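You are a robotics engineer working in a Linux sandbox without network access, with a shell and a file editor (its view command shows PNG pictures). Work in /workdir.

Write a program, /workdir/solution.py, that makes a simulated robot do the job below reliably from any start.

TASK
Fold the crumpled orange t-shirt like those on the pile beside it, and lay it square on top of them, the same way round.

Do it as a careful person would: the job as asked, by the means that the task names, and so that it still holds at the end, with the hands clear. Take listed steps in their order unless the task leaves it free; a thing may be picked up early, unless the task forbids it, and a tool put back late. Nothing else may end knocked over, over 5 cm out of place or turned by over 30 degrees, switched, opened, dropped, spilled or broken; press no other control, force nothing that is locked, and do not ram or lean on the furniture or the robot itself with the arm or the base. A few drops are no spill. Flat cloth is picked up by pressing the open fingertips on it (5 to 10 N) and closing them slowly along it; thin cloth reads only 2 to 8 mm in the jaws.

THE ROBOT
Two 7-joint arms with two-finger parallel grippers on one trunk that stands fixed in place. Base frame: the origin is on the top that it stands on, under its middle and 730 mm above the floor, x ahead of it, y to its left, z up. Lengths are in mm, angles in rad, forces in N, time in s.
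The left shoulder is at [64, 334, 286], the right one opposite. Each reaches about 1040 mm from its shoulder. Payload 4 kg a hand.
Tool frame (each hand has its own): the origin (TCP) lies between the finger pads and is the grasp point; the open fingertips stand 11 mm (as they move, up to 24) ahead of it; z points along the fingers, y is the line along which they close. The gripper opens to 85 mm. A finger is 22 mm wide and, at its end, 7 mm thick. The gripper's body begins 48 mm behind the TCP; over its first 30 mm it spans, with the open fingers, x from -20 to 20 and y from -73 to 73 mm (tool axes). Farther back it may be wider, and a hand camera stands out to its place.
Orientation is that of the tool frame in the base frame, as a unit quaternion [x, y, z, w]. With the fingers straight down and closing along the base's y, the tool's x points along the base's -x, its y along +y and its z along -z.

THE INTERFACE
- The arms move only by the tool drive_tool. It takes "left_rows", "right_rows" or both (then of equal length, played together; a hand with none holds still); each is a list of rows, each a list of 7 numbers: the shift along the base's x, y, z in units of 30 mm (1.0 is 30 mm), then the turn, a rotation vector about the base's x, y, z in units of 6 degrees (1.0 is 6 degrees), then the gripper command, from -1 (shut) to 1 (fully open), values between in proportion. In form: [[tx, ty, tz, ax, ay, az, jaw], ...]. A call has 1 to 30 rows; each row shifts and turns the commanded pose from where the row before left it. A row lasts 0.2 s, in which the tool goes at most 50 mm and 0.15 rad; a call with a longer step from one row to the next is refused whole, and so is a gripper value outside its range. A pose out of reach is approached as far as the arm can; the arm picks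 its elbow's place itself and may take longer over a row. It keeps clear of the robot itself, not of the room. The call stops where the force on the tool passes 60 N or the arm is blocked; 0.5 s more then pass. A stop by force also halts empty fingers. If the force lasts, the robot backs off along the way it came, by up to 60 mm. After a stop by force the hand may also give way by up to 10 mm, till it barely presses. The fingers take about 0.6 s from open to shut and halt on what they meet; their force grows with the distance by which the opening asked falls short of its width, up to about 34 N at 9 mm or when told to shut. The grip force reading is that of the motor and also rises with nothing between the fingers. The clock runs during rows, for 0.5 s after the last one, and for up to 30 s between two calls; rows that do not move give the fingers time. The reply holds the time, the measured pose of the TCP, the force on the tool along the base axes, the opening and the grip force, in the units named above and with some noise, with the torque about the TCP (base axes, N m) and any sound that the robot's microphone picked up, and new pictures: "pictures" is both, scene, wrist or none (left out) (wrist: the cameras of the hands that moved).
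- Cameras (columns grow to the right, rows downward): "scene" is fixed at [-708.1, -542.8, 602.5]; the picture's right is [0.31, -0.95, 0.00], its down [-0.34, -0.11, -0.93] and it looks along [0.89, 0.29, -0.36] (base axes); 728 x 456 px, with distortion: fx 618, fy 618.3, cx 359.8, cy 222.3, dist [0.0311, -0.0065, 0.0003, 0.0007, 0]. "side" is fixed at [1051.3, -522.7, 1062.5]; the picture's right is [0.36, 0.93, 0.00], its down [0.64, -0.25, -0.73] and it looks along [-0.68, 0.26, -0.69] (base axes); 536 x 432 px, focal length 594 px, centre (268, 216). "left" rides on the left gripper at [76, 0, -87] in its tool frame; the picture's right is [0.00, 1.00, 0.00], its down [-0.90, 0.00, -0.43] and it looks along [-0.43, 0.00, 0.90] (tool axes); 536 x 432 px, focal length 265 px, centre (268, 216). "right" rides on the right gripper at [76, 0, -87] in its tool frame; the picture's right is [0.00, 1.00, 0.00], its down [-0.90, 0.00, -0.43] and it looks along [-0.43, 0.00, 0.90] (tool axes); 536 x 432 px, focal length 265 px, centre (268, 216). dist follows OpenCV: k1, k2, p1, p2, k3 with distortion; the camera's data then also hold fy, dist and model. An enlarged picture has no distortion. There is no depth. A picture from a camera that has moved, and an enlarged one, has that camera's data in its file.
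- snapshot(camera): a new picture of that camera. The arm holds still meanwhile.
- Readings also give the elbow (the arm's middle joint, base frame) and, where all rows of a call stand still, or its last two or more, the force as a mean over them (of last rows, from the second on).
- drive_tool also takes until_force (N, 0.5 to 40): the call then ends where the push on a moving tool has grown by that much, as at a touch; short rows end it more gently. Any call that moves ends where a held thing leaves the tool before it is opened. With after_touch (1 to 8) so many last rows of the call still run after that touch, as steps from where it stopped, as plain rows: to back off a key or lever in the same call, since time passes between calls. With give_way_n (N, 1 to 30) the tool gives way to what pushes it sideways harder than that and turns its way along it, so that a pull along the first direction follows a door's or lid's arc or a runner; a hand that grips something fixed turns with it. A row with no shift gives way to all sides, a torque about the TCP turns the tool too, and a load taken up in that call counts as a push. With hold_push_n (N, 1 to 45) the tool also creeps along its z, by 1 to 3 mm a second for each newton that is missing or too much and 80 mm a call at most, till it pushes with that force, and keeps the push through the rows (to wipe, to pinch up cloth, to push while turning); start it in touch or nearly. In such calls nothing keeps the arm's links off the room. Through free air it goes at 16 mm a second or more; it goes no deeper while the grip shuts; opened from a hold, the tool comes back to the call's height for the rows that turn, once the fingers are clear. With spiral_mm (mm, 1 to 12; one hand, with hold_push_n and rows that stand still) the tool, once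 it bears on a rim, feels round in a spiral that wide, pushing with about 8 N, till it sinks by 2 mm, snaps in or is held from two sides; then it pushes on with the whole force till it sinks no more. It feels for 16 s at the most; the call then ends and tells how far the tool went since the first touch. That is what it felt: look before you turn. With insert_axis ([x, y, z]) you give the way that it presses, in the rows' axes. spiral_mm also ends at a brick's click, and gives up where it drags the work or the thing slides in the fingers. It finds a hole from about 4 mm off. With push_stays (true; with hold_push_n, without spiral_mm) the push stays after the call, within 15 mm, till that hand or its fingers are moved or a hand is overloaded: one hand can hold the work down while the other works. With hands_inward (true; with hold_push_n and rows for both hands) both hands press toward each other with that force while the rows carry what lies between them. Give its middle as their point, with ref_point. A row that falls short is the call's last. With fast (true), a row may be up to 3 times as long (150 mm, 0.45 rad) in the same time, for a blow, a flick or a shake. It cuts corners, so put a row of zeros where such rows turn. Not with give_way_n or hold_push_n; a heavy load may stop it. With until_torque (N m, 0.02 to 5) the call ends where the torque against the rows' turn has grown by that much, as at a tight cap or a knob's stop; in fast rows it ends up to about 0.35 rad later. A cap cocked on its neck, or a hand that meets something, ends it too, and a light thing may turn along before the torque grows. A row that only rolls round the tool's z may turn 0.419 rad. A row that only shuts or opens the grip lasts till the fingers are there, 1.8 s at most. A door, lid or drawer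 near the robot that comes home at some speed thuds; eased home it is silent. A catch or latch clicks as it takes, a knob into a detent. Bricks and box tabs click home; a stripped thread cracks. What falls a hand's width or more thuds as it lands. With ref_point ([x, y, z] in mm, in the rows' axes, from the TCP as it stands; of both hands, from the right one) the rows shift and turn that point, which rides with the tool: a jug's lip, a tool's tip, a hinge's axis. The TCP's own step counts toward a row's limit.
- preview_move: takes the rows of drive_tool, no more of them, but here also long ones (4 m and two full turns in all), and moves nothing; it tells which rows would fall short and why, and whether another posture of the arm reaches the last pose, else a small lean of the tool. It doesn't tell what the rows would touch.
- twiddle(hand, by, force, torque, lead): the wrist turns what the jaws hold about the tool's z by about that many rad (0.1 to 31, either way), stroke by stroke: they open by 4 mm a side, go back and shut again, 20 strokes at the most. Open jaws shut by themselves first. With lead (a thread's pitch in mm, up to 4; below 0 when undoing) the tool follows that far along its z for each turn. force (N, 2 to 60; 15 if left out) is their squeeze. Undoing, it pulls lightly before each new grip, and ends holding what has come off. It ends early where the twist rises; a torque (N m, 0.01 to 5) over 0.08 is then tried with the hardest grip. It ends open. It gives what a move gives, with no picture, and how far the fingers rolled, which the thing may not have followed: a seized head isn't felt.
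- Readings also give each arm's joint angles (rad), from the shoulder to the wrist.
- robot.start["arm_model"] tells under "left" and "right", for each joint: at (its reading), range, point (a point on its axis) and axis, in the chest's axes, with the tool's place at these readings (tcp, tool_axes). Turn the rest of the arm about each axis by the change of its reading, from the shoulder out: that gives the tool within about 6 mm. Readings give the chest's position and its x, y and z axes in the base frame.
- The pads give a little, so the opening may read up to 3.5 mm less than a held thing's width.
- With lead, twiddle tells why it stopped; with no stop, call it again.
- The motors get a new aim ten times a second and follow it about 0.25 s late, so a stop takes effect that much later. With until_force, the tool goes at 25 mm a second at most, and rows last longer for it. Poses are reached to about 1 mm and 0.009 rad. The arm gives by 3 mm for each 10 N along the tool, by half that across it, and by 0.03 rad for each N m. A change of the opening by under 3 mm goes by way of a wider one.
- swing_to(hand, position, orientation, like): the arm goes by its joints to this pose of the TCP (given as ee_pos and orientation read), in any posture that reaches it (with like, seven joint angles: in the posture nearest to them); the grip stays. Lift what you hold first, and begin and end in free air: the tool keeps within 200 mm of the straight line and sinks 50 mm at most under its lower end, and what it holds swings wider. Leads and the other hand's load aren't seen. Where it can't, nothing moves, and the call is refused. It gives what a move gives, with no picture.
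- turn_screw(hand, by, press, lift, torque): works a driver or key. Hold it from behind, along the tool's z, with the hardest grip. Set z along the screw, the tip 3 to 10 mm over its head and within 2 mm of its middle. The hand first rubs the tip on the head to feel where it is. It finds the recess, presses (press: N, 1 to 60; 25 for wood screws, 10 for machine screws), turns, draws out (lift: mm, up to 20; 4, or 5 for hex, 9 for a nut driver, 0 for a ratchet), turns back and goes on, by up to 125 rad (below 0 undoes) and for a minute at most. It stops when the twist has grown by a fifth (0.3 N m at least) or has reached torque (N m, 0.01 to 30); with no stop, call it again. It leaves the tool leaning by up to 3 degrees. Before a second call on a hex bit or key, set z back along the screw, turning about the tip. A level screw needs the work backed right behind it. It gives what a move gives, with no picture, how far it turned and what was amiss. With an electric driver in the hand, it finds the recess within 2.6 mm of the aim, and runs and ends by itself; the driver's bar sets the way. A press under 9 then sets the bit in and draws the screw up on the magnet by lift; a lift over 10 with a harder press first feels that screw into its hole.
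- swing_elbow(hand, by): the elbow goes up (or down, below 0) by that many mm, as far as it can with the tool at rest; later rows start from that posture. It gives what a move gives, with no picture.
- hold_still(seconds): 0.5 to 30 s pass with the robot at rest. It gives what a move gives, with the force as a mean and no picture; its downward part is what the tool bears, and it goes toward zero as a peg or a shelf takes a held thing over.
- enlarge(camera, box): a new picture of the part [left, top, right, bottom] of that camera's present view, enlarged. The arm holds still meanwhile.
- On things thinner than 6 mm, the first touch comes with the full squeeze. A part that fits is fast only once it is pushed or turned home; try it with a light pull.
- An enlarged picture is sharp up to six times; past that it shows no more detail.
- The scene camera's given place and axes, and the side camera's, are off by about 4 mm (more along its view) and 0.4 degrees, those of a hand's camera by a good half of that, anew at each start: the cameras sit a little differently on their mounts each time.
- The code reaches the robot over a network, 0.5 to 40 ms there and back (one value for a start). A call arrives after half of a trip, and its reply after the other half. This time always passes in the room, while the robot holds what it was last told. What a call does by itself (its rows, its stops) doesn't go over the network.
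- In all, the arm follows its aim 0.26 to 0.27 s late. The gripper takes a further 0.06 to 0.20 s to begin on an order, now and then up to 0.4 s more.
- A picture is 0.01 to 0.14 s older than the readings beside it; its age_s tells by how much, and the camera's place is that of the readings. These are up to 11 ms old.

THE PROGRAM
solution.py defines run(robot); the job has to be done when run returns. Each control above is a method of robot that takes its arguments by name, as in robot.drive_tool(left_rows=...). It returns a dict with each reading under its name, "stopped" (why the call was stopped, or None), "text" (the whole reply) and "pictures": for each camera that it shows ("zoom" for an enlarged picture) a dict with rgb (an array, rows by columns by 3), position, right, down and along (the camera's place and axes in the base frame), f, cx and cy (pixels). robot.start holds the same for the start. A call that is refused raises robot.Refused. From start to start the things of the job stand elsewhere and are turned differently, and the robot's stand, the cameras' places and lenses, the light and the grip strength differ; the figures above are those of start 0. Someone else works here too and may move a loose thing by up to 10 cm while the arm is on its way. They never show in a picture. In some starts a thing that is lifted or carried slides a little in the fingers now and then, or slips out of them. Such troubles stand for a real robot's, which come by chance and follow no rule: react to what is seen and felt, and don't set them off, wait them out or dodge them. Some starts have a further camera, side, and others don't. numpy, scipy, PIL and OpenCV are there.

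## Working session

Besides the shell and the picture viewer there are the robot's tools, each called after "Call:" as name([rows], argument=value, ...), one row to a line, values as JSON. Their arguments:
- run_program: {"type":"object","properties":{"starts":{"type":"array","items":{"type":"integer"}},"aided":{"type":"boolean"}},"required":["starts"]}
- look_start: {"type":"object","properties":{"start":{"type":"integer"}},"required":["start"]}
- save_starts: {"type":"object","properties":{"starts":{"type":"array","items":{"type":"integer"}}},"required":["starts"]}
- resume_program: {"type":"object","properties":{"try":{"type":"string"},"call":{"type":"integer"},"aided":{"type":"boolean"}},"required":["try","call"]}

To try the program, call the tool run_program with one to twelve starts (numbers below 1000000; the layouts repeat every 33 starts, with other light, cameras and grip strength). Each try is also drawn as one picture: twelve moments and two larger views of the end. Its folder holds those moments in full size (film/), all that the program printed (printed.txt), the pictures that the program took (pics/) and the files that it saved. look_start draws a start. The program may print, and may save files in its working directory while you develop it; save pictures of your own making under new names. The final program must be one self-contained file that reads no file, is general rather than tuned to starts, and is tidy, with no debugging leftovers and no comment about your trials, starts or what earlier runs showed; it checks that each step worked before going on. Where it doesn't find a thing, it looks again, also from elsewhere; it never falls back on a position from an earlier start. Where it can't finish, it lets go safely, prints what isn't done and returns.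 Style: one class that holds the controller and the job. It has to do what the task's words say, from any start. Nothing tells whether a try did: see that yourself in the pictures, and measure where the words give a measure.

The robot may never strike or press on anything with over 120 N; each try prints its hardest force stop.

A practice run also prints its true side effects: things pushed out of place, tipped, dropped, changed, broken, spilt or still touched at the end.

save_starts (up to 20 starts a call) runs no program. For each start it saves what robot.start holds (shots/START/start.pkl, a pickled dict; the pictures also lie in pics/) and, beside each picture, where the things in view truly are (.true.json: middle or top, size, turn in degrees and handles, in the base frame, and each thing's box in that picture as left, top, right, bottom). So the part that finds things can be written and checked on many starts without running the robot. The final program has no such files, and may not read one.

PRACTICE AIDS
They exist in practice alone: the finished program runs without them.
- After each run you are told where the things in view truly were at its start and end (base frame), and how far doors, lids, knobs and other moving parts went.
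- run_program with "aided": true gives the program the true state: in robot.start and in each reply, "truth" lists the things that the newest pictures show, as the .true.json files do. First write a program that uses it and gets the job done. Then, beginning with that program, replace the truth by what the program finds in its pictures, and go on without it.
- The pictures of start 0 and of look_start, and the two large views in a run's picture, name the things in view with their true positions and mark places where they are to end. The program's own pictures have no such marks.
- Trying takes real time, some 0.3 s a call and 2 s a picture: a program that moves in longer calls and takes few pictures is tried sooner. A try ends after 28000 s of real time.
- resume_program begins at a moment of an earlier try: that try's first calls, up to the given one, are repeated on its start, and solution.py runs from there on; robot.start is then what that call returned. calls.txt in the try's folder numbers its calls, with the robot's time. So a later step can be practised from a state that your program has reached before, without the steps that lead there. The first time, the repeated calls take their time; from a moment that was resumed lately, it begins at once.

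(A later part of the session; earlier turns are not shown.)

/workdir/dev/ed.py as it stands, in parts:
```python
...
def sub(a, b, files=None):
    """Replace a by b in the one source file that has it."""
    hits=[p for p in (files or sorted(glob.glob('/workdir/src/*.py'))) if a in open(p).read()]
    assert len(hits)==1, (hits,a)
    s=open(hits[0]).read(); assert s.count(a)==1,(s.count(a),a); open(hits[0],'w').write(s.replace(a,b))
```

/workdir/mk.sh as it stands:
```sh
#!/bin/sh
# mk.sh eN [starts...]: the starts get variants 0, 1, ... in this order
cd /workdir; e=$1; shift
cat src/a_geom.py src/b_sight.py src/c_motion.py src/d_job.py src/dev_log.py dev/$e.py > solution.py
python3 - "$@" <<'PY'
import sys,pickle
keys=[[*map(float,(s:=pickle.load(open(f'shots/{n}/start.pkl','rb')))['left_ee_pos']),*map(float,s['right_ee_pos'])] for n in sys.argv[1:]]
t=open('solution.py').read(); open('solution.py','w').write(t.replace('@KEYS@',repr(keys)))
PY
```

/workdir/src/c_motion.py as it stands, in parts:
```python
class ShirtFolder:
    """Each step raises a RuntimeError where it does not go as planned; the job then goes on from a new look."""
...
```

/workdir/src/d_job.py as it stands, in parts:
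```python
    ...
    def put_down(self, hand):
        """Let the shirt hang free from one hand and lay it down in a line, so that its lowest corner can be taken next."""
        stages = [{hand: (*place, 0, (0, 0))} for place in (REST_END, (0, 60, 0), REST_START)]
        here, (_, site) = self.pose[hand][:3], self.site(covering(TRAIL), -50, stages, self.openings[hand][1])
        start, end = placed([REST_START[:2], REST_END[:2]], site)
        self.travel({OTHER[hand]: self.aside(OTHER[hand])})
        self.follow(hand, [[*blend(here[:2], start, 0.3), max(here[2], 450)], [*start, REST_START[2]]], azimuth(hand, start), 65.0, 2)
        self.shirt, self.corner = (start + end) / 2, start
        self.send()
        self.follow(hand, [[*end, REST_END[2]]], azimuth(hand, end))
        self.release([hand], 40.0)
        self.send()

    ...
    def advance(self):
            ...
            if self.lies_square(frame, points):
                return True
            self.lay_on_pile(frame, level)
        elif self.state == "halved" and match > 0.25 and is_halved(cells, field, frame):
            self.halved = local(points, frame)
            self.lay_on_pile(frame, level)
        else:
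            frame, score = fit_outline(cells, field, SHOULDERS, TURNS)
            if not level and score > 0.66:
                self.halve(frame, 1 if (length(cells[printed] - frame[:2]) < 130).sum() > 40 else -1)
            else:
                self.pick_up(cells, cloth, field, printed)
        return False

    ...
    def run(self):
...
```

```bash
cd /workdir; cat src/b_sight.py src/c_motion.py
```

```text
# Places on the flat shirt are (across, along), along toward the collar, from the middle of the folded packet.
PACKET = np.array([107.0, 122.0])
OUTLINE = PACKET * [(1, -1), (1, 1), (-1, 1), (-1, -1), (1, -1)]
WORDS, FOLD = np.array([0.0, -79.0]), -134.0
SHOULDERS = np.array([(225, 20), (150, 69), (56, 114), (28, 102), (0, 98), (-28, 102), (-56, 114), (-150, 69), (-225, 20)], float)
SLEEVE = np.array([(171, -140), (172, -92), (216, -103), (270, -9), (150, 69)], float)
HALVED = np.vstack([[(170, -130), (215, -40)], SHOULDERS[1:-1], [(-215, -40), (-170, -130)]])
# The pairs of holds: a corner of the hem and the far sleeve's tip; both shoulders; both ends of a side's fold.
DIAGONAL_HOLDS = np.array([(140.0, -345.0), (-256.0, -16.0)])
SHOULDER_HOLDS = np.array([(140.0, 57.0), (-140.0, 57.0)])
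SIDE_HOLDS = np.array([(106.0, -108.0), (106.0, 75.0)])
# The steps of a pair of hands that lays the cloth down: so far to the right of where its holds are to end,
# so high, and with the fingers tilted so far to the left. Going to and fro folds the hanging end under.
DIAGONAL_STEPS = np.array([(372, 400, 0), (65, 98, 0)], float)
HALVING_STEPS = np.array([(140, 452, 0), (-40, 385, 0), (-202, 191, 0), (-10, 85, 0), (-10, 33, 0)], float)
SIDE_STEPS = np.array([(-50, 410, 0), (-243, 199, 0), (-130, 122, 0.6), (-65, 50, 0.6), (-5, 36, 0.6)])
# The ground that a shirt covers when one hand trails it, and that hand's way: to hand a corner over, or to put it down.
TRAIL = np.array([(0, -10), (70, 50), (80, 300), (0, 380), (-80, 300), (-70, 50)], float)
TRAIL_START, TRAIL_END, TRAIL_TWIST = (0.0, 0.0, 615.0), (0.0, 370.0, 310.0), 2.35
REST_START, REST_END = (0.0, -20.0, 490.0), (0.0, 340.0, 130.0)
CELL, TURNS = 2.5, np.arange(-np.pi, np.pi, 0.13)
MOST_STEPS = 24


def side_holds(side, holds=SIDE_HOLDS):
    return holds[::side] * (side, 1)


def moments(hands, holds, steps, turn=0.0):
    """For each step, each hand's place in the shirt's frame (across, along, z), its turn and its tilt."""
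    angle = bearing(holds[1] - holds[0])
    left = heading(angle + np.pi / 2)
    return [{hand: (*hold - aside * left, z, angle - np.pi / 2 + turn + flip, tilt * left)
             for hand, hold, flip in zip(hands, holds, (np.pi, 0))} for aside, z, tilt in steps]


def grid(centre, reach, cell=CELL):
    steps = np.arange(-reach, reach + cell / 2, cell)
    return np.stack(np.meshgrid(centre[0] + steps, centre[1] + steps, indexing="ij"), -1)


def sample(field, cells, points):
    """The values of a field over a grid at any points; zero outside the grid."""
    index = (points - cells[0, 0]) / (cells[1, 0, 0] - cells[0, 0, 0])
    return ndimage.map_coordinates(np.asarray(field, np.float32), np.moveaxis(index, -1, 0), order=1)


def project(picture, points):
    """The pixels at which a picture shows these points; far off for points behind the camera."""
    seen = (points - np.asarray(picture["position"])) @ np.array([picture["right"], picture["down"], picture["along"]]).T
    pixels = seen[..., :2] / np.maximum(seen[..., 2:], 1e-3) * picture["f"] + [picture["cx"], picture["cy"]]
    return np.clip(pixels, -1e4, 1e4).astype(np.float32)


def overhead(picture, image, cells, z):
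    """An image of a picture's size, drawn on a level grid at height z."""
    return cv2.remap(image, project(picture, np.dstack([cells, np.full(cells.shape[:2], z)])), None, cv2.INTER_LINEAR)


def tints(picture):
    """For each pixel: log red over green, log green over blue, and log green."""
    logs = np.log(cv2.GaussianBlur(np.asarray(picture["rgb"], np.float32), (0, 0), 0.7) + 2)
    return np.dstack([logs[..., 0] - logs[..., 1], logs[..., 1] - logs[..., 2], logs[..., 1]])


def materials(picture):
    """For each pixel, whether it shows orange cloth, bare wood, or something pale like the print."""
    red, yellow, light = np.moveaxis(tints(picture), -1, 0)
    orange = (red > 0.42) & (yellow > 0.3) & (light > 3.0)
    wood = (red <= 0.42) & (red + yellow > 0.26) & (light > 3.9)
    return np.dstack([orange, wood, (red < 0.36) & (light > 4.5)]).astype(np.float32)


def hidden(picture, centres, radii):
    """The pixels that these spheres cover."""
    mask = np.zeros(picture["rgb"].shape[:2], np.uint8)
    for centre, radius in zip(centres, radii):
        sight = centre - picture["position"]
        if sight @ picture["along"] > radius:
            rim = np.linalg.svd(sight[None])[2][1:]
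            ring = centre + radius * heading(np.linspace(0, 2 * np.pi, 14)) @ rim
            cv2.fillConvexPoly(mask, project(picture, ring).astype(np.int32), 1)
    return mask > 0


def biggest(mask):
    labels, count = ndimage.label(mask)
    return labels == 1 + np.argmax(np.bincount(labels.ravel(), minlength=2)[1:]) if count else mask


def rim_points(line, spacing=8.0):
    """Points along a line that runs anticlockwise round a shape, and the outward normal at each."""
    points, normals = [], []
    for a, b in zip(line, line[1:]):
        count = max(1, round(length(b - a) / spacing))
        points.append(blend(a, b, (np.arange(count) + 0.5) / count))
        normals.append(np.tile(heading(bearing(b - a) - np.pi / 2), (count, 1)))
    return np.vstack(points), np.vstack(normals)


def fit_outline(cells, field, line, angles):
    """The frame in which a line best follows the rim of a field (1 in, -1 out), and how well."""
    points, normals = rim_points(line)
    middle, cell = points.mean(0), cells[1, 0, 0] - cells[0, 0, 0]
    field = np.asarray(field, np.float32)

    def probes(gap):
        return np.vstack([points - gap * normals, points + gap * normals]) - middle

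    signs = np.repeat([0.5, -0.5], len(points)) / len(points)
    rough = cv2.GaussianBlur(field, (0, 0), 7 / cell)[::2, ::2]
    half, tries = int(length(probes(11)).max() / cell / 2) + 2, []
    padded = np.pad(rough, half)
    for angle in angles:
        stamp = np.zeros((2 * half + 1, 2 * half + 1), np.float32)
        np.add.at(stamp, tuple(np.round(placed(probes(11), (0, 0, angle)) / cell / 2 + half).astype(int).T), signs)
        _, score, _, (column, row) = cv2.minMaxLoc(cv2.matchTemplate(padded, stamp, cv2.TM_CCORR))
        tries.append((score, *cells[2 * row, 2 * column], angle))
    fine, pairs = cv2.GaussianBlur(field, (0, 0), 3.5 / cell), probes(7)
    first = np.array(max(tries)[1:])
    best = optimize.minimize(lambda guess: -signs @ sample(fine, cells, placed(pairs, guess)), first,
                             method="Nelder-Mead", options={"initial_simplex": first + np.eye(4, 3) * [5, 5, 0.04], "xatol": 0.01})
    known = sample(np.abs(field), cells, placed(pairs, best.x)).mean()
    return np.array([*placed([-middle], best.x)[0], wrap(best.x[2])]), -best.fun / max(known, 0.75)


def find_print(cells, printed):
    """The shirt's frame by its print, a ring round a dot above a line of words, and how well that shows."""
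    radius = length(grid((0, 0), 40))
    rings = ((radius < 11) | (np.abs(radius - 27) < 5)).astype(np.float32)
    rings -= rings.mean()
    match = cv2.filter2D(printed.astype(np.float32), -1, rings) / (rings * rings).sum()
    emblem = cells[match >= 0.9 * match.max()].mean(0)
    words = cells[printed & (np.abs(length(cells - emblem) - 72) < 32)]
    if len(words) < 30:
        return np.array([*emblem, 0]), 0.0
    along = np.linalg.svd(words - words.mean(0), full_matrices=False)[2][1]
    angle = bearing(along * np.sign(along @ (emblem - words.mean(0))))
    return np.array([*placed([-WORDS], (*words.mean(0), angle))[0], angle]), match.max()


def crossing(eyes, points):
    """Where the lines from the eyes through the points come closest."""
    rays = (points - eyes) / length(points - eyes)[:, None]
    across = np.eye(3) - rays[:, :, None] * rays[:, None]
    return np.linalg.solve(across.sum(0), (across @ eyes[..., None]).sum(0))[:, 0]


def extent(points, across):
    """The least and the greatest 'along' of the points in a narrow band."""
    along = points[np.abs(points[:, 0] - across) < 8, 1]
    return along.min(initial=0), along.max(initial=0)


def is_halved(cells, field, frame):
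    """Whether the cloth, in the frame of its print, reaches from a straight fold below the words to the collar."""
    probes = list(itertools.product((-75, 0, 75), (FOLD - 32, FOLD + 32, 67, 157)))
    return (sample(field, cells, placed(probes, frame)) * np.tile((-1, 1, 1, -1), 3)).min() > -0.5


def tip_hold(points, tip, inset):
    """A place just inside a tip of the cloth, and the direction in which that tip points."""
    outward = bearing(heading(bearing(tip - points.mean(0))) + heading(bearing(tip - points[length(points - tip) < 45].mean(0))))
    return tip - inset * heading(outward), outward


def own_fingers(picture):
    """The pixels in which a hand's camera may show that hand."""
    rows, columns = np.indices(picture["rgb"].shape[:2])
    aside, low = np.abs(columns - picture["cx"]) / picture["f"], (rows - picture["cy"]) / picture["f"]
    return (low > 0.58) | ((low > 0.12) & (aside > 0.33))


def layers(picture, cells, z):
    """Which cells of a level grid at height z show cloth, wood and something pale."""
    return np.moveaxis(overhead(picture, picture["materials"], cells, z) > 0.5, -1, 0)


def cloth_map(pictures, cells, z):
    """The cells with cloth on them, those that are bare, and those with print."""
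    orange, wood, pale = np.stack([layers(picture, cells, z) for picture in pictures], 1)
    cloth = ndimage.binary_opening(orange.any(0) & ~wood.any(0))
    holes = ndimage.binary_fill_holes(ndimage.binary_closing(cloth, iterations=2))
    printed = ndimage.binary_erosion(holes, iterations=3) & (pale & ~orange).any(0)
    return holes, wood.any(0) & ~holes, printed


def table_map(pictures, cells, things=False, breadth=20.0):
    """The table: the hull of the even, bright wood that reaches out so broadly from under the robot and round the things on it."""
    under = (np.abs(cells[..., 0] - 70) < 80) & (np.abs(cells[..., 1]) < 280)
    votes, things = np.zeros(under.shape), depth_inside(things | under, 5.0) > -30
    for picture in pictures:
        wood, light = layers(picture, cells, 0)[1], overhead(picture, picture["light"], cells, 0)
        sure = wood & (under | ndimage.binary_erosion(votes > 0, iterations=8))
        if sure.sum() > 150:
            bright = light > np.median(light[sure]) - 0.45
            even = ndimage.morphological_gradient(light, 3) < 0.13
            top = ndimage.binary_opening(wood & even & bright, iterations=2)
            labels = ndimage.label(top | things)[0]
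            top &= labels == 1 + np.argmax(np.bincount(labels[sure], minlength=2)[1:])
            votes += ndimage.binary_dilation(top, iterations=2) - 1.5 * (wood & ~bright)
    wood = ndimage.binary_opening(votes > 0, iterations=2)
    broad = biggest(depth_inside(wood | things, 5.0) > breadth / 2)
    seen = np.argwhere(wood & (depth_inside(broad, 5.0) > -0.75 * breadth) | under)
    return cv2.fillConvexPoly(np.zeros(under.shape, np.uint8), cv2.convexHull(seen[:, ::-1].astype(np.int32)), 1) > 0


def depth_inside(mask, cell):
    return cell * (ndimage.distance_transform_edt(mask) - ndimage.distance_transform_edt(~mask))


def covering(polygon, spacing=45.0):
    """Points round a polygon and all over it."""
    inner = grid(polygon.mean(0), 400, spacing).reshape(-1, 2)
    within = [cv2.pointPolygonTest(polygon.astype(np.float32), tuple(point), True) > spacing / 2 for point in inner]
    return np.vstack([polygon, rim_points(np.vstack([polygon, polygon[:1]]), 1.5 * spacing)[0], inner[within]])


def beyond(points, frame, half):
    """How far points lie outside a rectangle."""
    excess = np.abs(local(points, frame)) - half
    return length(np.maximum(excess, 0)) + np.minimum(excess.max(-1), 0)


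class ShirtFolder:
    """Each step raises a RuntimeError where it does not go as planned; the job then goes on from a new look."""

    def __init__(self, robot):
        self.robot, self.reply = robot, dict(robot.start)
        self.pose, self.jaw, self.rows = {}, {}, {}
        self.take_bearings()
        self.area, self.table = grid((300, 0), 900, 5.0), None
        self.pile, self.pile_top = None, 60.0
        self.shirt, self.corner, self.known, self.halved = None, None, None, None
        self.state, self.lays = "loose", 0
        self.pictures, self.openings, self.halvings = [], {}, {}

    # ---- moving ----

    def call(self, name, **arguments):
        reply = getattr(self.robot, name)(**arguments)
        self.reply.update(reply)
        return reply

    def measured(self, hand):
        point = np.array(self.reply[hand + "_ee_pos"], float)
        turn = Rotation.from_quat(self.reply[hand + "_orientation"])
        z = turn.apply([0, 0, 1])
        lean = np.arccos(np.clip(-z[2], -1, 1)) * heading(bearing(z))
        x = (Rotation.from_rotvec([-lean[1], lean[0], 0]) * turn).apply([1, 0, 0])
        outward = azimuth(hand, point - HAND_LENGTH * z)
        return np.array([*point, outward + wrap(bearing(x) - outward), *lean])

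    def take_bearings(self):
        """Drop the queued rows, and go on from where the hands and the fingers really are."""
        for hand in HANDS:
            width = min(float(self.reply[hand + "_width"]), 85.0)
            self.pose[hand], self.jaw[hand], self.rows[hand] = self.measured(hand), width * (width > 12), []

    def queue(self, ways, pace=48.0, ramp=1):
        """Add rows that follow the ways at up to pace mm a row, easing in and out over ramp rows."""
        turn = 0.14 if pace < 50 else 0.25
        effort = 1e-6
        for hand, way in ways.items():
            outward = azimuth(hand, way[:, :3] - HAND_LENGTH * tool_axes(way)[2])
            way[1:, 3] = np.clip(way[:, 3], outward - 2.9, outward + 2.9)[1:]
            turns = rotation(way)
            effort = np.maximum.reduce([effort + np.zeros(len(way) - 1), length(np.diff(way[:, :3], axis=0)) / pace,
                                        (turns[1:] * turns[:-1].inv()).magnitude() / turn, np.abs(np.diff(outward)) / 0.25])
        spent = np.concatenate([[0], np.cumsum(effort)])
        for count in itertools.count(1):
            rank = np.arange(1, count + 1)
            speeds = np.minimum(1, np.minimum(rank, rank[::-1]) / (ramp + 1))
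            if speeds.sum() >= spent[-1]:
                break
        for mark in np.cumsum(speeds) * spent[-1] / speeds.sum():
            self.step({hand: np.array([np.interp(mark, spent, part) for part in way.T]) for hand, way in ways.items()})

    def step(self, poses=None):
        """Add one row that ends at these poses; the other hands stand still."""
        for hand in HANDS:
            before, after = self.pose[hand], (poses or {}).get(hand, self.pose[hand])
            turn = (rotation(after) * rotation(before).inv()).as_rotvec(degrees=True)
            self.rows[hand].append([*map(float, (after - before)[:3] / 30), *map(float, turn / 6), self.jaw[hand] / 42.5 - 1])
            self.pose[hand] = after

    def send(self, hands=HANDS, **options):
        """Play these hands' queued rows, and make sure that they got there."""
        rows, self.rows = self.rows, {hand: [] for hand in HANDS}
        count = len(rows["left"])
        for part in np.array_split(np.arange(count), 1 + count // 21) if count else ():
            batch = {hand + "_rows": [rows[hand][index] for index in part] for hand in hands}
            steps = np.concatenate(list(batch.values()))
            fast = length(steps[:, :3]).max() > 1.65 or length(steps[:, 3:6]).max() > 1.42
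            reply = self.call("drive_tool", **batch, **(options if part[-1] == count - 1 else {}), **({"fast": True} if fast else {}))
            if reply["stopped"]:
                raise RuntimeError(reply["stopped"])
        if "hold_push_n" in options:
            self.pose.update({hand: self.measured(hand) for hand in hands})
        if max(length(self.measured(hand)[:3] - self.pose[hand][:3]) for hand in HANDS) > 25:
            raise RuntimeError("an arm fell short of its aim")

    def travel(self, goals, pace=90.0, ramp=1):
        """Queue a way round the robot's own parts; where both hands cannot go at once, they take turns."""
        ends, turns = {**self.pose, **goals}, ORDERS if len(goals) == 2 else ()
        options = [[goals], *([{first: ends[first]}, {second: ends[second]}] for first, second in turns),
                   *([{second: self.aside(second)}, {first: ends[first]}, {second: ends[second]}] for first, second in turns)]
        spare, legs, enough = -np.inf, [], min(20, clearance(self.pose) - 5, clearance(ends) - 5)
        for option in options:
            poses, tried = self.pose, []
            for leg in option:
                ways = {hand: swung(hand, poses[hand], end) for hand, end in leg.items()}
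                tried.append(cleared(poses, ways, self.slack, self.pile_top + 70))
                poses = {**poses, **leg}
            spare, legs = max((spare, legs), (min(least for _, least in tried), [ways for ways, _ in tried]), key=lambda plan: plan[0])
            if spare >= enough:
                break
        if spare < min(-20, clearance(self.pose) - 10):
            raise RuntimeError("there is no free way for the arms")
        for ways in legs:
            self.queue(ways, pace, ramp)

    def shift(self, hands, offset, pace=48.0):
        self.queue({hand: np.array([self.pose[hand], self.pose[hand] + [*offset, 0, 0, 0]]) for hand in hands}, pace, 0)

    def follow(self, hand, points, yaw, pace=48.0, ramp=1):
        """Queue a way along points, on which the hand turns to this yaw."""
        points = np.vstack([self.pose[hand][:3], points])
        points = ndimage.zoom(points, (24 / len(points), 1), order=1)
        way = led(hand, points, self.pose[hand], posed(hand, points[-1, :2], points[-1, 2], yaw), np.linspace(0, 1, len(points)))
        self.queue(cleared(self.pose, {hand: way}, self.slack)[0], pace, ramp)

    def swing(self, hand, pose):
        """Go by the joints to a pose, and arrive with the elbow up; where that is refused, stay."""
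        wrist, side = pose[:3] - HAND_LENGTH * tool_axes(pose)[2], -np.sign(SHOULDER[hand][1])
        _, upper, fore = elbow_angles(length(wrist[:2] - SHOULDER[hand][:2]), wrist[2] - SHOULDER[hand][2])
        turn = azimuth(hand, wrist)
        like = [side * turn, np.pi / 2 - upper, 0, upper - fore, 0, fore + np.pi / 2 - length(pose[4:]), side * (pose[3] - turn)]
        with contextlib.suppress(self.robot.Refused):
            self.call("swing_to", hand=hand, position=pose[:3].tolist(), orientation=rotation(pose).as_quat().tolist(),
                      like=[float(angle) for angle in like])
            self.pose[hand] = self.measured(hand)

    def straighten(self):
        """Bring elbows that have wandered back up, since the ways are planned for that posture."""
        for hand in HANDS:
            pose = self.pose[hand]
            if self.jaw[hand] and pose[2] > 250 and abs(self.reply[hand + "_joint angles"][2]) > 0.7:
                self.swing(hand, pose)
            if length(arm_shape(hand, pose)[0][1] - self.reply[hand + "_elbow"]) > 100:
                with contextlib.suppress(self.robot.Refused):
                    self.call("swing_elbow", hand=hand, by=300)

    @staticmethod
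    def aside(hand):
        return outlook(hand, 0.25 * np.sign(SHOULDER[hand][1]), 450.0, 0.3, 520.0)
```

```bash
cd /workdir; cat src/dev_log.py; echo ------; cat dev/e14.py; echo -----; cat dev/e15.py; ls dev
```

```text
import time as _time, sys as _sys, traceback as _tb
_LOG = []


def note(*a):
    with np.printoptions(precision=2, suppress=True, linewidth=220):
        print(*a, file=_LOG[0], flush=True)


def _logged(name):
    f = globals()[name]

    def g(*a, **k):
        r = f(*a, **k); note('  >', name, r); return r
    globals()[name] = g


for _n in ('find_print', 'fit_outline', 'tip_hold', 'crossing'): _logged(_n)


class DevMixin:
    def __init__(self, robot):
        self._t0 = _time.time(); self._n = 0; _LOG[:] = [open('log.txt', 'w')]; self.stage = 'start'; self._cpu = _time.process_time()
        super().__init__(robot)

    def call(self, name, **k):
        cpu = _time.process_time() - self._cpu
        try: r = super().call(name, **k)
        except Exception as e: note('REFUSED', name, e); raise
        self._n += 1
        if name in ('snapshot', 'enlarge'):
            note(f'#{self._n} {name} {k}')
        else:
            n = len(k.get('left_rows', k.get('right_rows', [])))
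            note(f"#{self._n} [{_time.time()-self._t0:.0f} t={r.get('t')} cpu {cpu:.1f}] {name} n={n}", {a: b for a, b in k.items() if 'rows' not in a and name == 'drive_tool'})
            for h in HANDS:
                if h + '_ee_pos' in r:
                    m = self.measured(h)
                    note(f"     {h[0]} {m[:3].round()} {m[3:].round(2)} err {(m-self.pose[h])[:3].round(1)} {np.degrees((rotation(m)*rotation(self.pose[h]).inv()).magnitude()):.1f} F{r[h+'_wrist_force']} w{r[h+'_width']} g{r[h+'_grasp_force']} q{np.round(r[h+'_joint angles'],2)} E{length(arm_shape(h, m)[0][1] - r[h+'_elbow']):.0f}")
            for l in r['text'].split('\n'):
                if not l.startswith(('t:', 'left_', 'right_', 'chest', 'left joints', 'right joints')) and l: note('     !', l[:300])
        for t in r.get('truth', []):
            if 'crew' in t['name']:
                self.truth = t; note('     TRUTH', {a: b for a, b in t.items() if a not in ('name', 'box')})
            elif t['centre'][2] > 45: self.true_pile = t
        self._cpu = _time.process_time()
        return r

    def true_points(self, frame):
        if not hasattr(self, 'truth'): return ''
        return 'abcdn ' + str(local(np.array(self.truth['own_corners'] + [self.truth['neck']], float)[:, :2], frame).round().tolist())

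    def shot(self, tag, cams=False):
        note('SHOT', tag, self._n)
        if cams:
            for cam in ('scene', 'side'):
                if cam in self.robot.start['pictures']: self.call('snapshot', camera=cam)

    def shirt_map(self, centre, reach, z=6.0):
        r = super().shirt_map(centre, reach, z); who = _sys._getframe(1).f_code.co_name
        if who != 'survey':
            self.shot('trail' if who == 'spread' else 'after ' + self.stage, who == 'advance' and self.stage in ('halve', 'lay_on_pile'))
            f, m = find_print(r[0], r[3] & ndimage.binary_dilation(r[1], iterations=8))
            if m > .2:
                p = local(r[0][r[1]], f)
                note('  extents', [np.round(extent(p, x)).tolist() for x in (-150, -90, 0, 90, 150)], 'widths', [np.round(extent(p[:, ::-1], x)).tolist() for x in (-100, -40, 20, 70)], self.true_points(f))
                if z > 40: note('  END print', local(f[:2], self.pile).round(), round(wrap(f[2] - self.pile[2]), 2), 'out', self.off_pile(r[0][r[1]]).max().round(), self.true_points(self.pile))
        return r

    def check_unmoved(self, grips):
        self.shot('hover ' + self.stage); super().check_unmoved(grips)

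    def plan(self):
        t = _time.process_time(); super().plan()
        note('pile', self.pile, round(self.pile_top, 1), getattr(self, 'true_pile', None)); note('plans', round(_time.process_time() - t, 1), self.halvings, self.openings)

    def follow_pile(self):
        self.shot('hang ' + self.stage); cells = grid(self.pile[:2], 300); cloth, bare, _ = cloth_map(self.pictures, cells, self.pile_top - 8); band = np.abs(self.off_pile(cells) + 20) < 10
        if self.stage == 'lay_on_pile':
            f, m = fit_outline(cells, cloth * 1.0 - bare, OUTLINE, self.pile[2] + np.array([-0.1, 0, 0.1])); note('  pile fit', f - self.pile)
        r = super().follow_pile(); note('  pile band', bare[band].mean().round(3), cloth[band].mean().round(2), r); return r

    def drape(self, ways, *a):
        s = self.slack(ways); note("  drape", list(ways), [w[-1, [0, 1, 3]].round(1).tolist() for w in ways.values()], 'least margin', s.min().round(), 'at', np.unravel_index(s.argmin(), s.shape), 'lean', max(length(w[:, 4:]).max() for w in ways.values()).round(2))
        super().drape(ways, *a)

    def advance(self):
        try: return super().advance()
        except (RuntimeError, self.robot.Refused) as e:
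            note('TROUBLE', e); self.troubles = getattr(self, 'troubles', 0) + 1; self.shot('trouble', True); raise


def _staged(name):
    def g(self, *a, **k):
        self.stage = name; note('STAGE', name, [x for x in a if np.size(x) < 4]); self.stages = getattr(self, 'stages', []) + [name]
        return getattr(ShirtFolder, name)(self, *a, **k)
    setattr(DevMixin, name, g)


for _n in ('put_down', 'pick_up', 'spread', 'halve', 'lay_on_pile'): _staged(_n)


def _smoothed(self, ways):
    r = ShirtFolder.smoothed(self, ways); s = self.slack(r)
    note('    option', list(ways), [w[0, [0, 1, 3]].round(1).tolist() for w in r.values()], '->', [w[-1, [0, 1, 3]].round(1).tolist() for w in r.values()], round(self.carry_cost(ways)), round(self.carry_cost(r)), s.min().round(), list(map(int, np.unravel_index(s.argmin(), s.shape))))
    return r


DevMixin.smoothed = _smoothed
------


class Dev(DevMixin, ShirtFolder):
    def go(self):
        try: self.run()
        except KeyboardInterrupt: pass
        except Exception as e: note(_tb.format_exc()); print('ENDED', repr(e)[:150])
        print(getattr(self, 'stages', None))

    def advance(self):
        if _time.time() - self._t0 > 2400 and self.stage != 'lay_on_pile': raise KeyboardInterrupt
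        return super().advance()

    def lay_on_pile(self, *a):
        if _time.time() - self._t0 > 2700: raise KeyboardInterrupt
        DevMixin.lay_on_pile(self, *a)

    def pick_up(self, *a):
        if _time.time() - self._t0 > 2400: raise KeyboardInterrupt
        DevMixin.pick_up(self, *a)


def run(robot):
    Dev(robot).go()
-----


KEYS = @KEYS@
PLAN = ['fold', 'fold', 'lobe', 'drop', 'drop', 'spread top', 'spread top', 'spread hem', 'halve left', 'halve right', 'lay_on_pile left', 'lay_on_pile right']
_tip_hold = tip_hold


class Dev(DevMixin, ShirtFolder):
    def go(self):
        key = np.array([*self.robot.start['left_ee_pos'], *self.robot.start['right_ee_pos']], float)
        self.variant = PLAN[int(np.argmin(length(np.array(KEYS) - key)))]; print(self.variant); note('VARIANT', self.variant)
        try: self.run()
        except KeyboardInterrupt: pass
        except Exception as e: note(_tb.format_exc()); print('ENDED', repr(e)[:150])
        print(getattr(self, 'stages', None))

    def advance(self):
        if _time.time() - self._t0 > 4000: raise KeyboardInterrupt
        return super().advance()

    def lay_on_pile(self, *a):
        if self.variant == 'done': raise KeyboardInterrupt
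        DevMixin.lay_on_pile(self, *a)

    def pick_up(self, cells, cloth, field, printed):
        if self.variant in ('fold', 'lobe'):
            p = cells[cloth]; toward = bearing(cells[printed].mean(0) - self.shirt) + (-0.4 if self.variant == 'fold' else -1.4)
            self.corner = p[np.argmax(p @ heading(toward))]; self.variant = 'done'
        DevMixin.pick_up(self, cells, cloth, field, printed)

    def let_go(self, hand):
        self.variant = 'done'; note('FORCED SLIP', hand)
        self.jaw[hand] = 25.0; self.step(); self.step(); self.step(); self.send()

    def spread(self, top):
        self.top = top
        DevMixin.spread(self, top)

    def check_hold(self, *hands):
        stage, _, who = self.variant.partition(' ')
        if self.variant == 'drop': self.let_go(hands[0])
        elif stage == self.stage and len(hands) == 2: self.let_go({'top': self.top, 'hem': OTHER[self.top]}.get(who, who))
        super().check_hold(*hands)


def run(robot):
    Dev(robot).go()
bias.py
e1.py
e10.py
e11.py
e12.py
e13.py
e14.py
e15.py
e2.py
e3.py
e4.py
e5.py
e6.py
e7.py
e8.py
e9.py
ed.py
geo.py
hs.py
hv.py
lay.py
lg.py
lib0.py
m.py
mock.py
mont.py
mos.py
o.png
o1.png
o2.png
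pin.py
pl.py
pole.py
pp.py
pt.py
q.py
raw.py
render.py
ri.py
rm.py
sc.py
scene0.png
scene1.png
scene2.png
seq.py
sh.py
side0.png
side1.png
side2.png
sol007.py
sol010.py
st.py
t1.py
t10.py
t11.py
t2.py
t3.py
t4.py
t5.py
t6.py
t7.py
t8.py
t9.py
tm.py
tp.py
tr.py
v1.py
vis.py
wt.py
x1.py
x2.py
```

```bash
cd /workdir; cat dev/ed.py; cat > fin.sh <<'EOF'
#!/bin/sh
cd /workdir
cat src/a_geom.py src/b_sight.py src/c_motion.py src/d_job.py > solution.py
printf '\n\ndef run(robot):\n    ShirtFolder(robot).run()\n' >> solution.py
python3 -m pyflakes solution.py 2>/dev/null; python3 -c "import ast;ast.parse(open('solution.py').read())"; wc solution.py
EOF
chmod +x fin.sh; sed -n 1,60p dev/ri.py; cat dev/seq.py; cat dev/sc.py
```

```text
import glob
def sub(a, b, files=None):
    """Replace a by b in the one source file that has it."""
    hits=[p for p in (files or sorted(glob.glob('/workdir/src/*.py'))) if a in open(p).read()]
    assert len(hits)==1, (hits,a)
    s=open(hits[0]).read(); assert s.count(a)==1,(s.count(a),a); open(hits[0],'w').write(s.replace(a,b))
"""Mock runs in which the cloth is put into its ideal state after each drape; draws the plans."""
import sys,os,time,importlib.util
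sys.path.insert(0,'/workdir/dev')
import mock, numpy as np, cv2
from render import render
spec=importlib.util.spec_from_file_location('S','/workdir/solution.py'); S=importlib.util.module_from_spec(spec); spec.loader.exec_module(S)
log=[]
def put(self,r,frame,kind,side=1):
    c=r.c; p=c.uv+(0,98); z=np.full(len(p),3.); air=np.zeros(len(p))
    if kind>=1:
        low=p[:,1]<-130; p[low,1]=-260-p[low,1]; p[:,0]=np.clip(p[:,0],-215,215); air[~low]=2
    if kind==2:
        out=np.abs(p[:,0])>107; p[out,0]=np.sign(p[out,0])*214-p[out,0]; air[out]=-2; z+=66
    if kind==0:
        h=S.DIAGONAL_HOLDS; n=S.heading(S.bearing(h[1]-h[0])+np.pi/2); d=(p-h[0])@n; p[d>0]-=2*d[d>0,None]*n; air[d<=0]=2*side; p[:,0]*=side
    c.x=np.column_stack([S.placed(p,frame),z]); c.x[:,2]=np.maximum(z,r.ground(c.x)+1); c.v*=0; c.air=air; c.calm=999; c.pins={}
base=S.ShirtFolder.drape
def drape(self,ways,*pace):
    s=self.slack(ways); loc=sys._getframe(1).f_locals; f=sys._getframe(1)
    while f.f_code.co_name not in ('spread','refold'): f=f.f_back
    frame=f.f_locals['diagonal'] if f.f_code.co_name=='spread' else f.f_locals['frame']; kind=0 if f.f_code.co_name=='spread' else 1 if self.stage=='halve' else 2
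    log.append((kind,(frame,f.f_locals.get('side',1)),ways,round(s.min()),tuple(map(int,np.unravel_index(s.argmin(),s.shape))),float(round(max(S.length(w[:,4:]).max() for w in ways.values()),2)),round(min(S.length(w[:,:2]-S.SHOULDER[h][:2]).min() for h,w in ways.items()))))
    base(self,ways,*pace); put(self,self.robot,frame,kind,f.f_locals.get('side',1))
S.ShirtFolder.drape=drape
tiles=[]
for s in map(int,sys.argv[1:]):
    d=f'/tmp/mock/{s}'; os.makedirs(d,exist_ok=True); os.chdir(d); t=time.time(); log.clear()
    r=mock.Robot(s,S,render); S.run(r); w={}
    for e in r.worst:
        k=(e[0],e[2]); w[k]=min(w.get(k,0),e[3]) if e[1]!='table' else 'table'
    print(f'start {s}: t={r.t:.0f} awake={r.awake_t:.0f} calls={r.ncall} wall={time.time()-t:.0f}',w,[l[3:] for l in log],flush=True)
    px=lambda q:(np.stack([750-q[...,1],950-q[...,0]],-1)/3.6).astype(np.int32)
    im=np.full((360,400,3),60,np.uint8); cv2.fillPoly(im,[px(r.table)],(120,165,200))
    cv2.fillPoly(im,[px(r.pile+np.array([(122,107),(122,-107),(-122,-107),(-122,107)])@mock.R2(r.pile_yaw).T)],(30,60,150))
    for c in ((60,330),(60,-330),(0,0)): cv2.circle(im,tuple(map(int,px(np.array(c,float)))),13,(230,230,230),-1)
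    for kind,(frame,side),ways,*_ in log[:3]:
        col=[(255,0,0),(0,130,0),(0,0,255)][kind]
        poly=[np.vstack([(167,-367),(172,-92),(216,-103),(270,-9),S.SHOULDERS,(-270,-9)]),S.HALVED,S.PACKET*np.array([(1,1),(1,-1),(-1,-1),(-1,1)])][kind]
        cv2.polylines(im,[px(S.placed(poly*(side,1),frame))],True,col,2)
        for h,way in ways.items():
            cv2.polylines(im,[px(way)],False,col,1); cv2.putText(im,h[0].upper(),tuple(map(int,px(way[-1]))),0,.45,(255,255,255),1); cv2.circle(im,tuple(map(int,px(way[0]))),3,col,-1)
    cv2.putText(im,str(s),(4,18),0,.6,(0,255,0),2); tiles.append(im)
while len(tiles)%4: tiles.append(0*tiles[0])
cv2.imwrite('/workdir/dev/o.png',np.vstack([np.hstack(tiles[i:i+4]) for i in range(0,len(tiles),4)]))
"""seq.py RUNS [cols scale]: the chain of states with the picks; text and a sheet."""
import sys,re; sys.path.insert(0,'dev')
from st import *
tiles=[]; cols=int(sys.argv[2]) if len(sys.argv)>2 else 8; sc=float(sys.argv[3]) if len(sys.argv)>3 else 2.8; R=330
for run in [r for g in sys.argv[1].split(',') for r in natural('runs/'+g)]:
    groups={}
    for f in sorted(glob.glob(run+'/pics/*.png')):
        if '/000_' not in f and ('left' in f[-10:] or 'right' in f[-10:]): groups.setdefault(f.split('/')[-1].split('_')[0],[]).append(f)
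    wr=[groups[k] for k in sorted(groups,key=int)]; k=-1; tr=None; items=[]; cur=None; P={}; stage=''; W={}
    for l in open(run+'/log.txt'):
        if 'TRUTH {' in l: tr=eval(l[l.index('{'):])
        m=re.match(r'     ([lr]) \[(.*?)\].* w(\S+) g',l)
        if m: P[m[1]]=np.array(m[2].split(),float); W[m[1]]=float(m[3])
        if l.startswith('#') and 'pictures' in l: k+=1
        if l.startswith('SHOT after'): cur=dict(files=wr[k],tr=tr,tag=l[11:].rsplit(' ',1)[0],fits=[],picks=[],text=''); items.append(cur)
        if cur is None: continue
        if '> fit_outline' in l: cur['fits'].append(float(re.findall(r'float64\((.*?)\)',l)[-1]))
        if '> tip_hold' in l and stage=='pick_up': cur['picks'].append(np.array(re.search(r'array\(\[(.*?)\]',l)[1].split(','),float))
        def held():
            C=np.array(tr['own_corners']+[tr['neck']]); o=[]
            for h in 'lr':
                if 1.2<W[h]<12: d=np.linalg.norm(C-P[h],axis=1); o.append('%s:%s%d w%.0f'%(h.upper(),'abcdn'[d.argmin()],d.min(),W[h]))
            return ' '.join(o)
        if l.startswith('STAGE'): stage=l.split()[1]; cur['text']+=' '+stage+(' '+l.rsplit(',',1)[1].strip(' ]\n') if stage=='halve' else '')
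        if l.startswith('SHOT trail'):
            C=np.array(tr['own_corners']+[tr['neck']]); h=min('lr',key=lambda h:W[h]); d=np.linalg.norm(C-P[h],axis=1)
            cur['text']+=' [%s far %s%d]'%(held(),'abcdn'[d.argmax()],d.max())
        if l.startswith('SHOT hang'): cur['text']+=' {%s}'%held()
        if l.startswith('TROUBLE'): cur['text']+=' !'+l[8:30].strip()
    print('==',run,re.findall('VARIANT (.*)',open(run+'/log.txt').read()))
    for i,it in enumerate(items):
        tr=it['tr']; print(' %2d %-8s open %.2f'%(i,it['tag'],tr['lies_open']),' '.join('%.2f'%x for x in it['fits'][:3]).ljust(15),it['text'])
        if i==0: continue
        cx,cy=tr['centre'][:2]; x0,y0=cx+R,cy+R; a=top(it['files'],x0=x0,x1=cx-R,y0=y0,y1=cy-R,sc=sc,z=6); px=lambda p:(int((y0-p[1])/sc),int((x0-p[0])/sc))
        for n,p in zip('abcdn',tr['own_corners']+[tr['neck']]):
            q=px(p); cv2.circle(a,q,2,(0,255,255),-1); cv2.putText(a,n,(q[0]+3,q[1]-3),0,.45,(0,255,255),1)
        for p in it['picks']: cv2.circle(a,px(p),6,(255,0,255),2)
        cv2.putText(a,'%s.%d %s'%(run[14:],i,it['tag']),(4,16),0,.5,(0,255,0),1); tiles.append(a)
sheet(tiles,cols)
# sc.py RUNGLOB tags cols scale [reach]: top views centred on the shirt's true middle
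import sys; sys.path.insert(0,'dev')
from st import *
tiles=[]; sc=float(sys.argv[4]); R=float(sys.argv[5]) if len(sys.argv)>5 else 260
for run in [r for g in sys.argv[1].split(',') for r in natural(g)]:
    S=stages(run)
    for tag in sys.argv[2].split(','):
        if tag not in S: continue
        f,tr=S[tag]; cx,cy=tr['centre'][:2]; x0,y0=cx+R,cy+R
        a=top(f,x0=x0,x1=cx-R,y0=y0,y1=cy-R,sc=sc,z=75 if tag.startswith('after lay') else 6)
        for n,p in zip('abcdn',tr['own_corners']+[tr['neck']]):
            q=(int((y0-p[1])/sc),int((x0-p[0])/sc)); cv2.circle(a,q,2,(0,255,255),-1); cv2.putText(a,n,(q[0]+3,q[1]-3),0,.45,(0,255,255),1)
        cv2.putText(a,run[9:]+' '+tag,(4,16),0,.5,(0,255,0),1); tiles.append(a)
sheet(tiles,int(sys.argv[3]))
```

```bash
cd /workdir; python3 - <<'EOF'
import sys; sys.path.insert(0,'dev')
from ed import sub
sub('''        self.shirt, self.corner = (start + end) / 2, start
''','''        self.shirt, self.corner, self.state = (start + end) / 2, start, "trailed"
''')
sub('''            if not level and score > 0.66:''','''            if self.state != "trailed" and not level and score > 0.66:''')
sub('MOST_STEPS = 24','MOST_STEPS = 12')
EOF
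./mk.sh e14; timeout 500 python3 dev/ri.py 4 2>&1 | tail -5; ./fin.sh; cp -r src old/src022
```

```text
['pick_up', 'spread', 'halve', 'lay_on_pile']
start 4: t=94 awake=66 calls=35 wall=13 {(1, 23): -24, (2, 23): -23} [(10, (24, 23), 0.53, 136), (29, (63, 61), 0.08, 198), (26, (12, 43), 0.64, 257)]
 1145  7645 61428 solution.py
```

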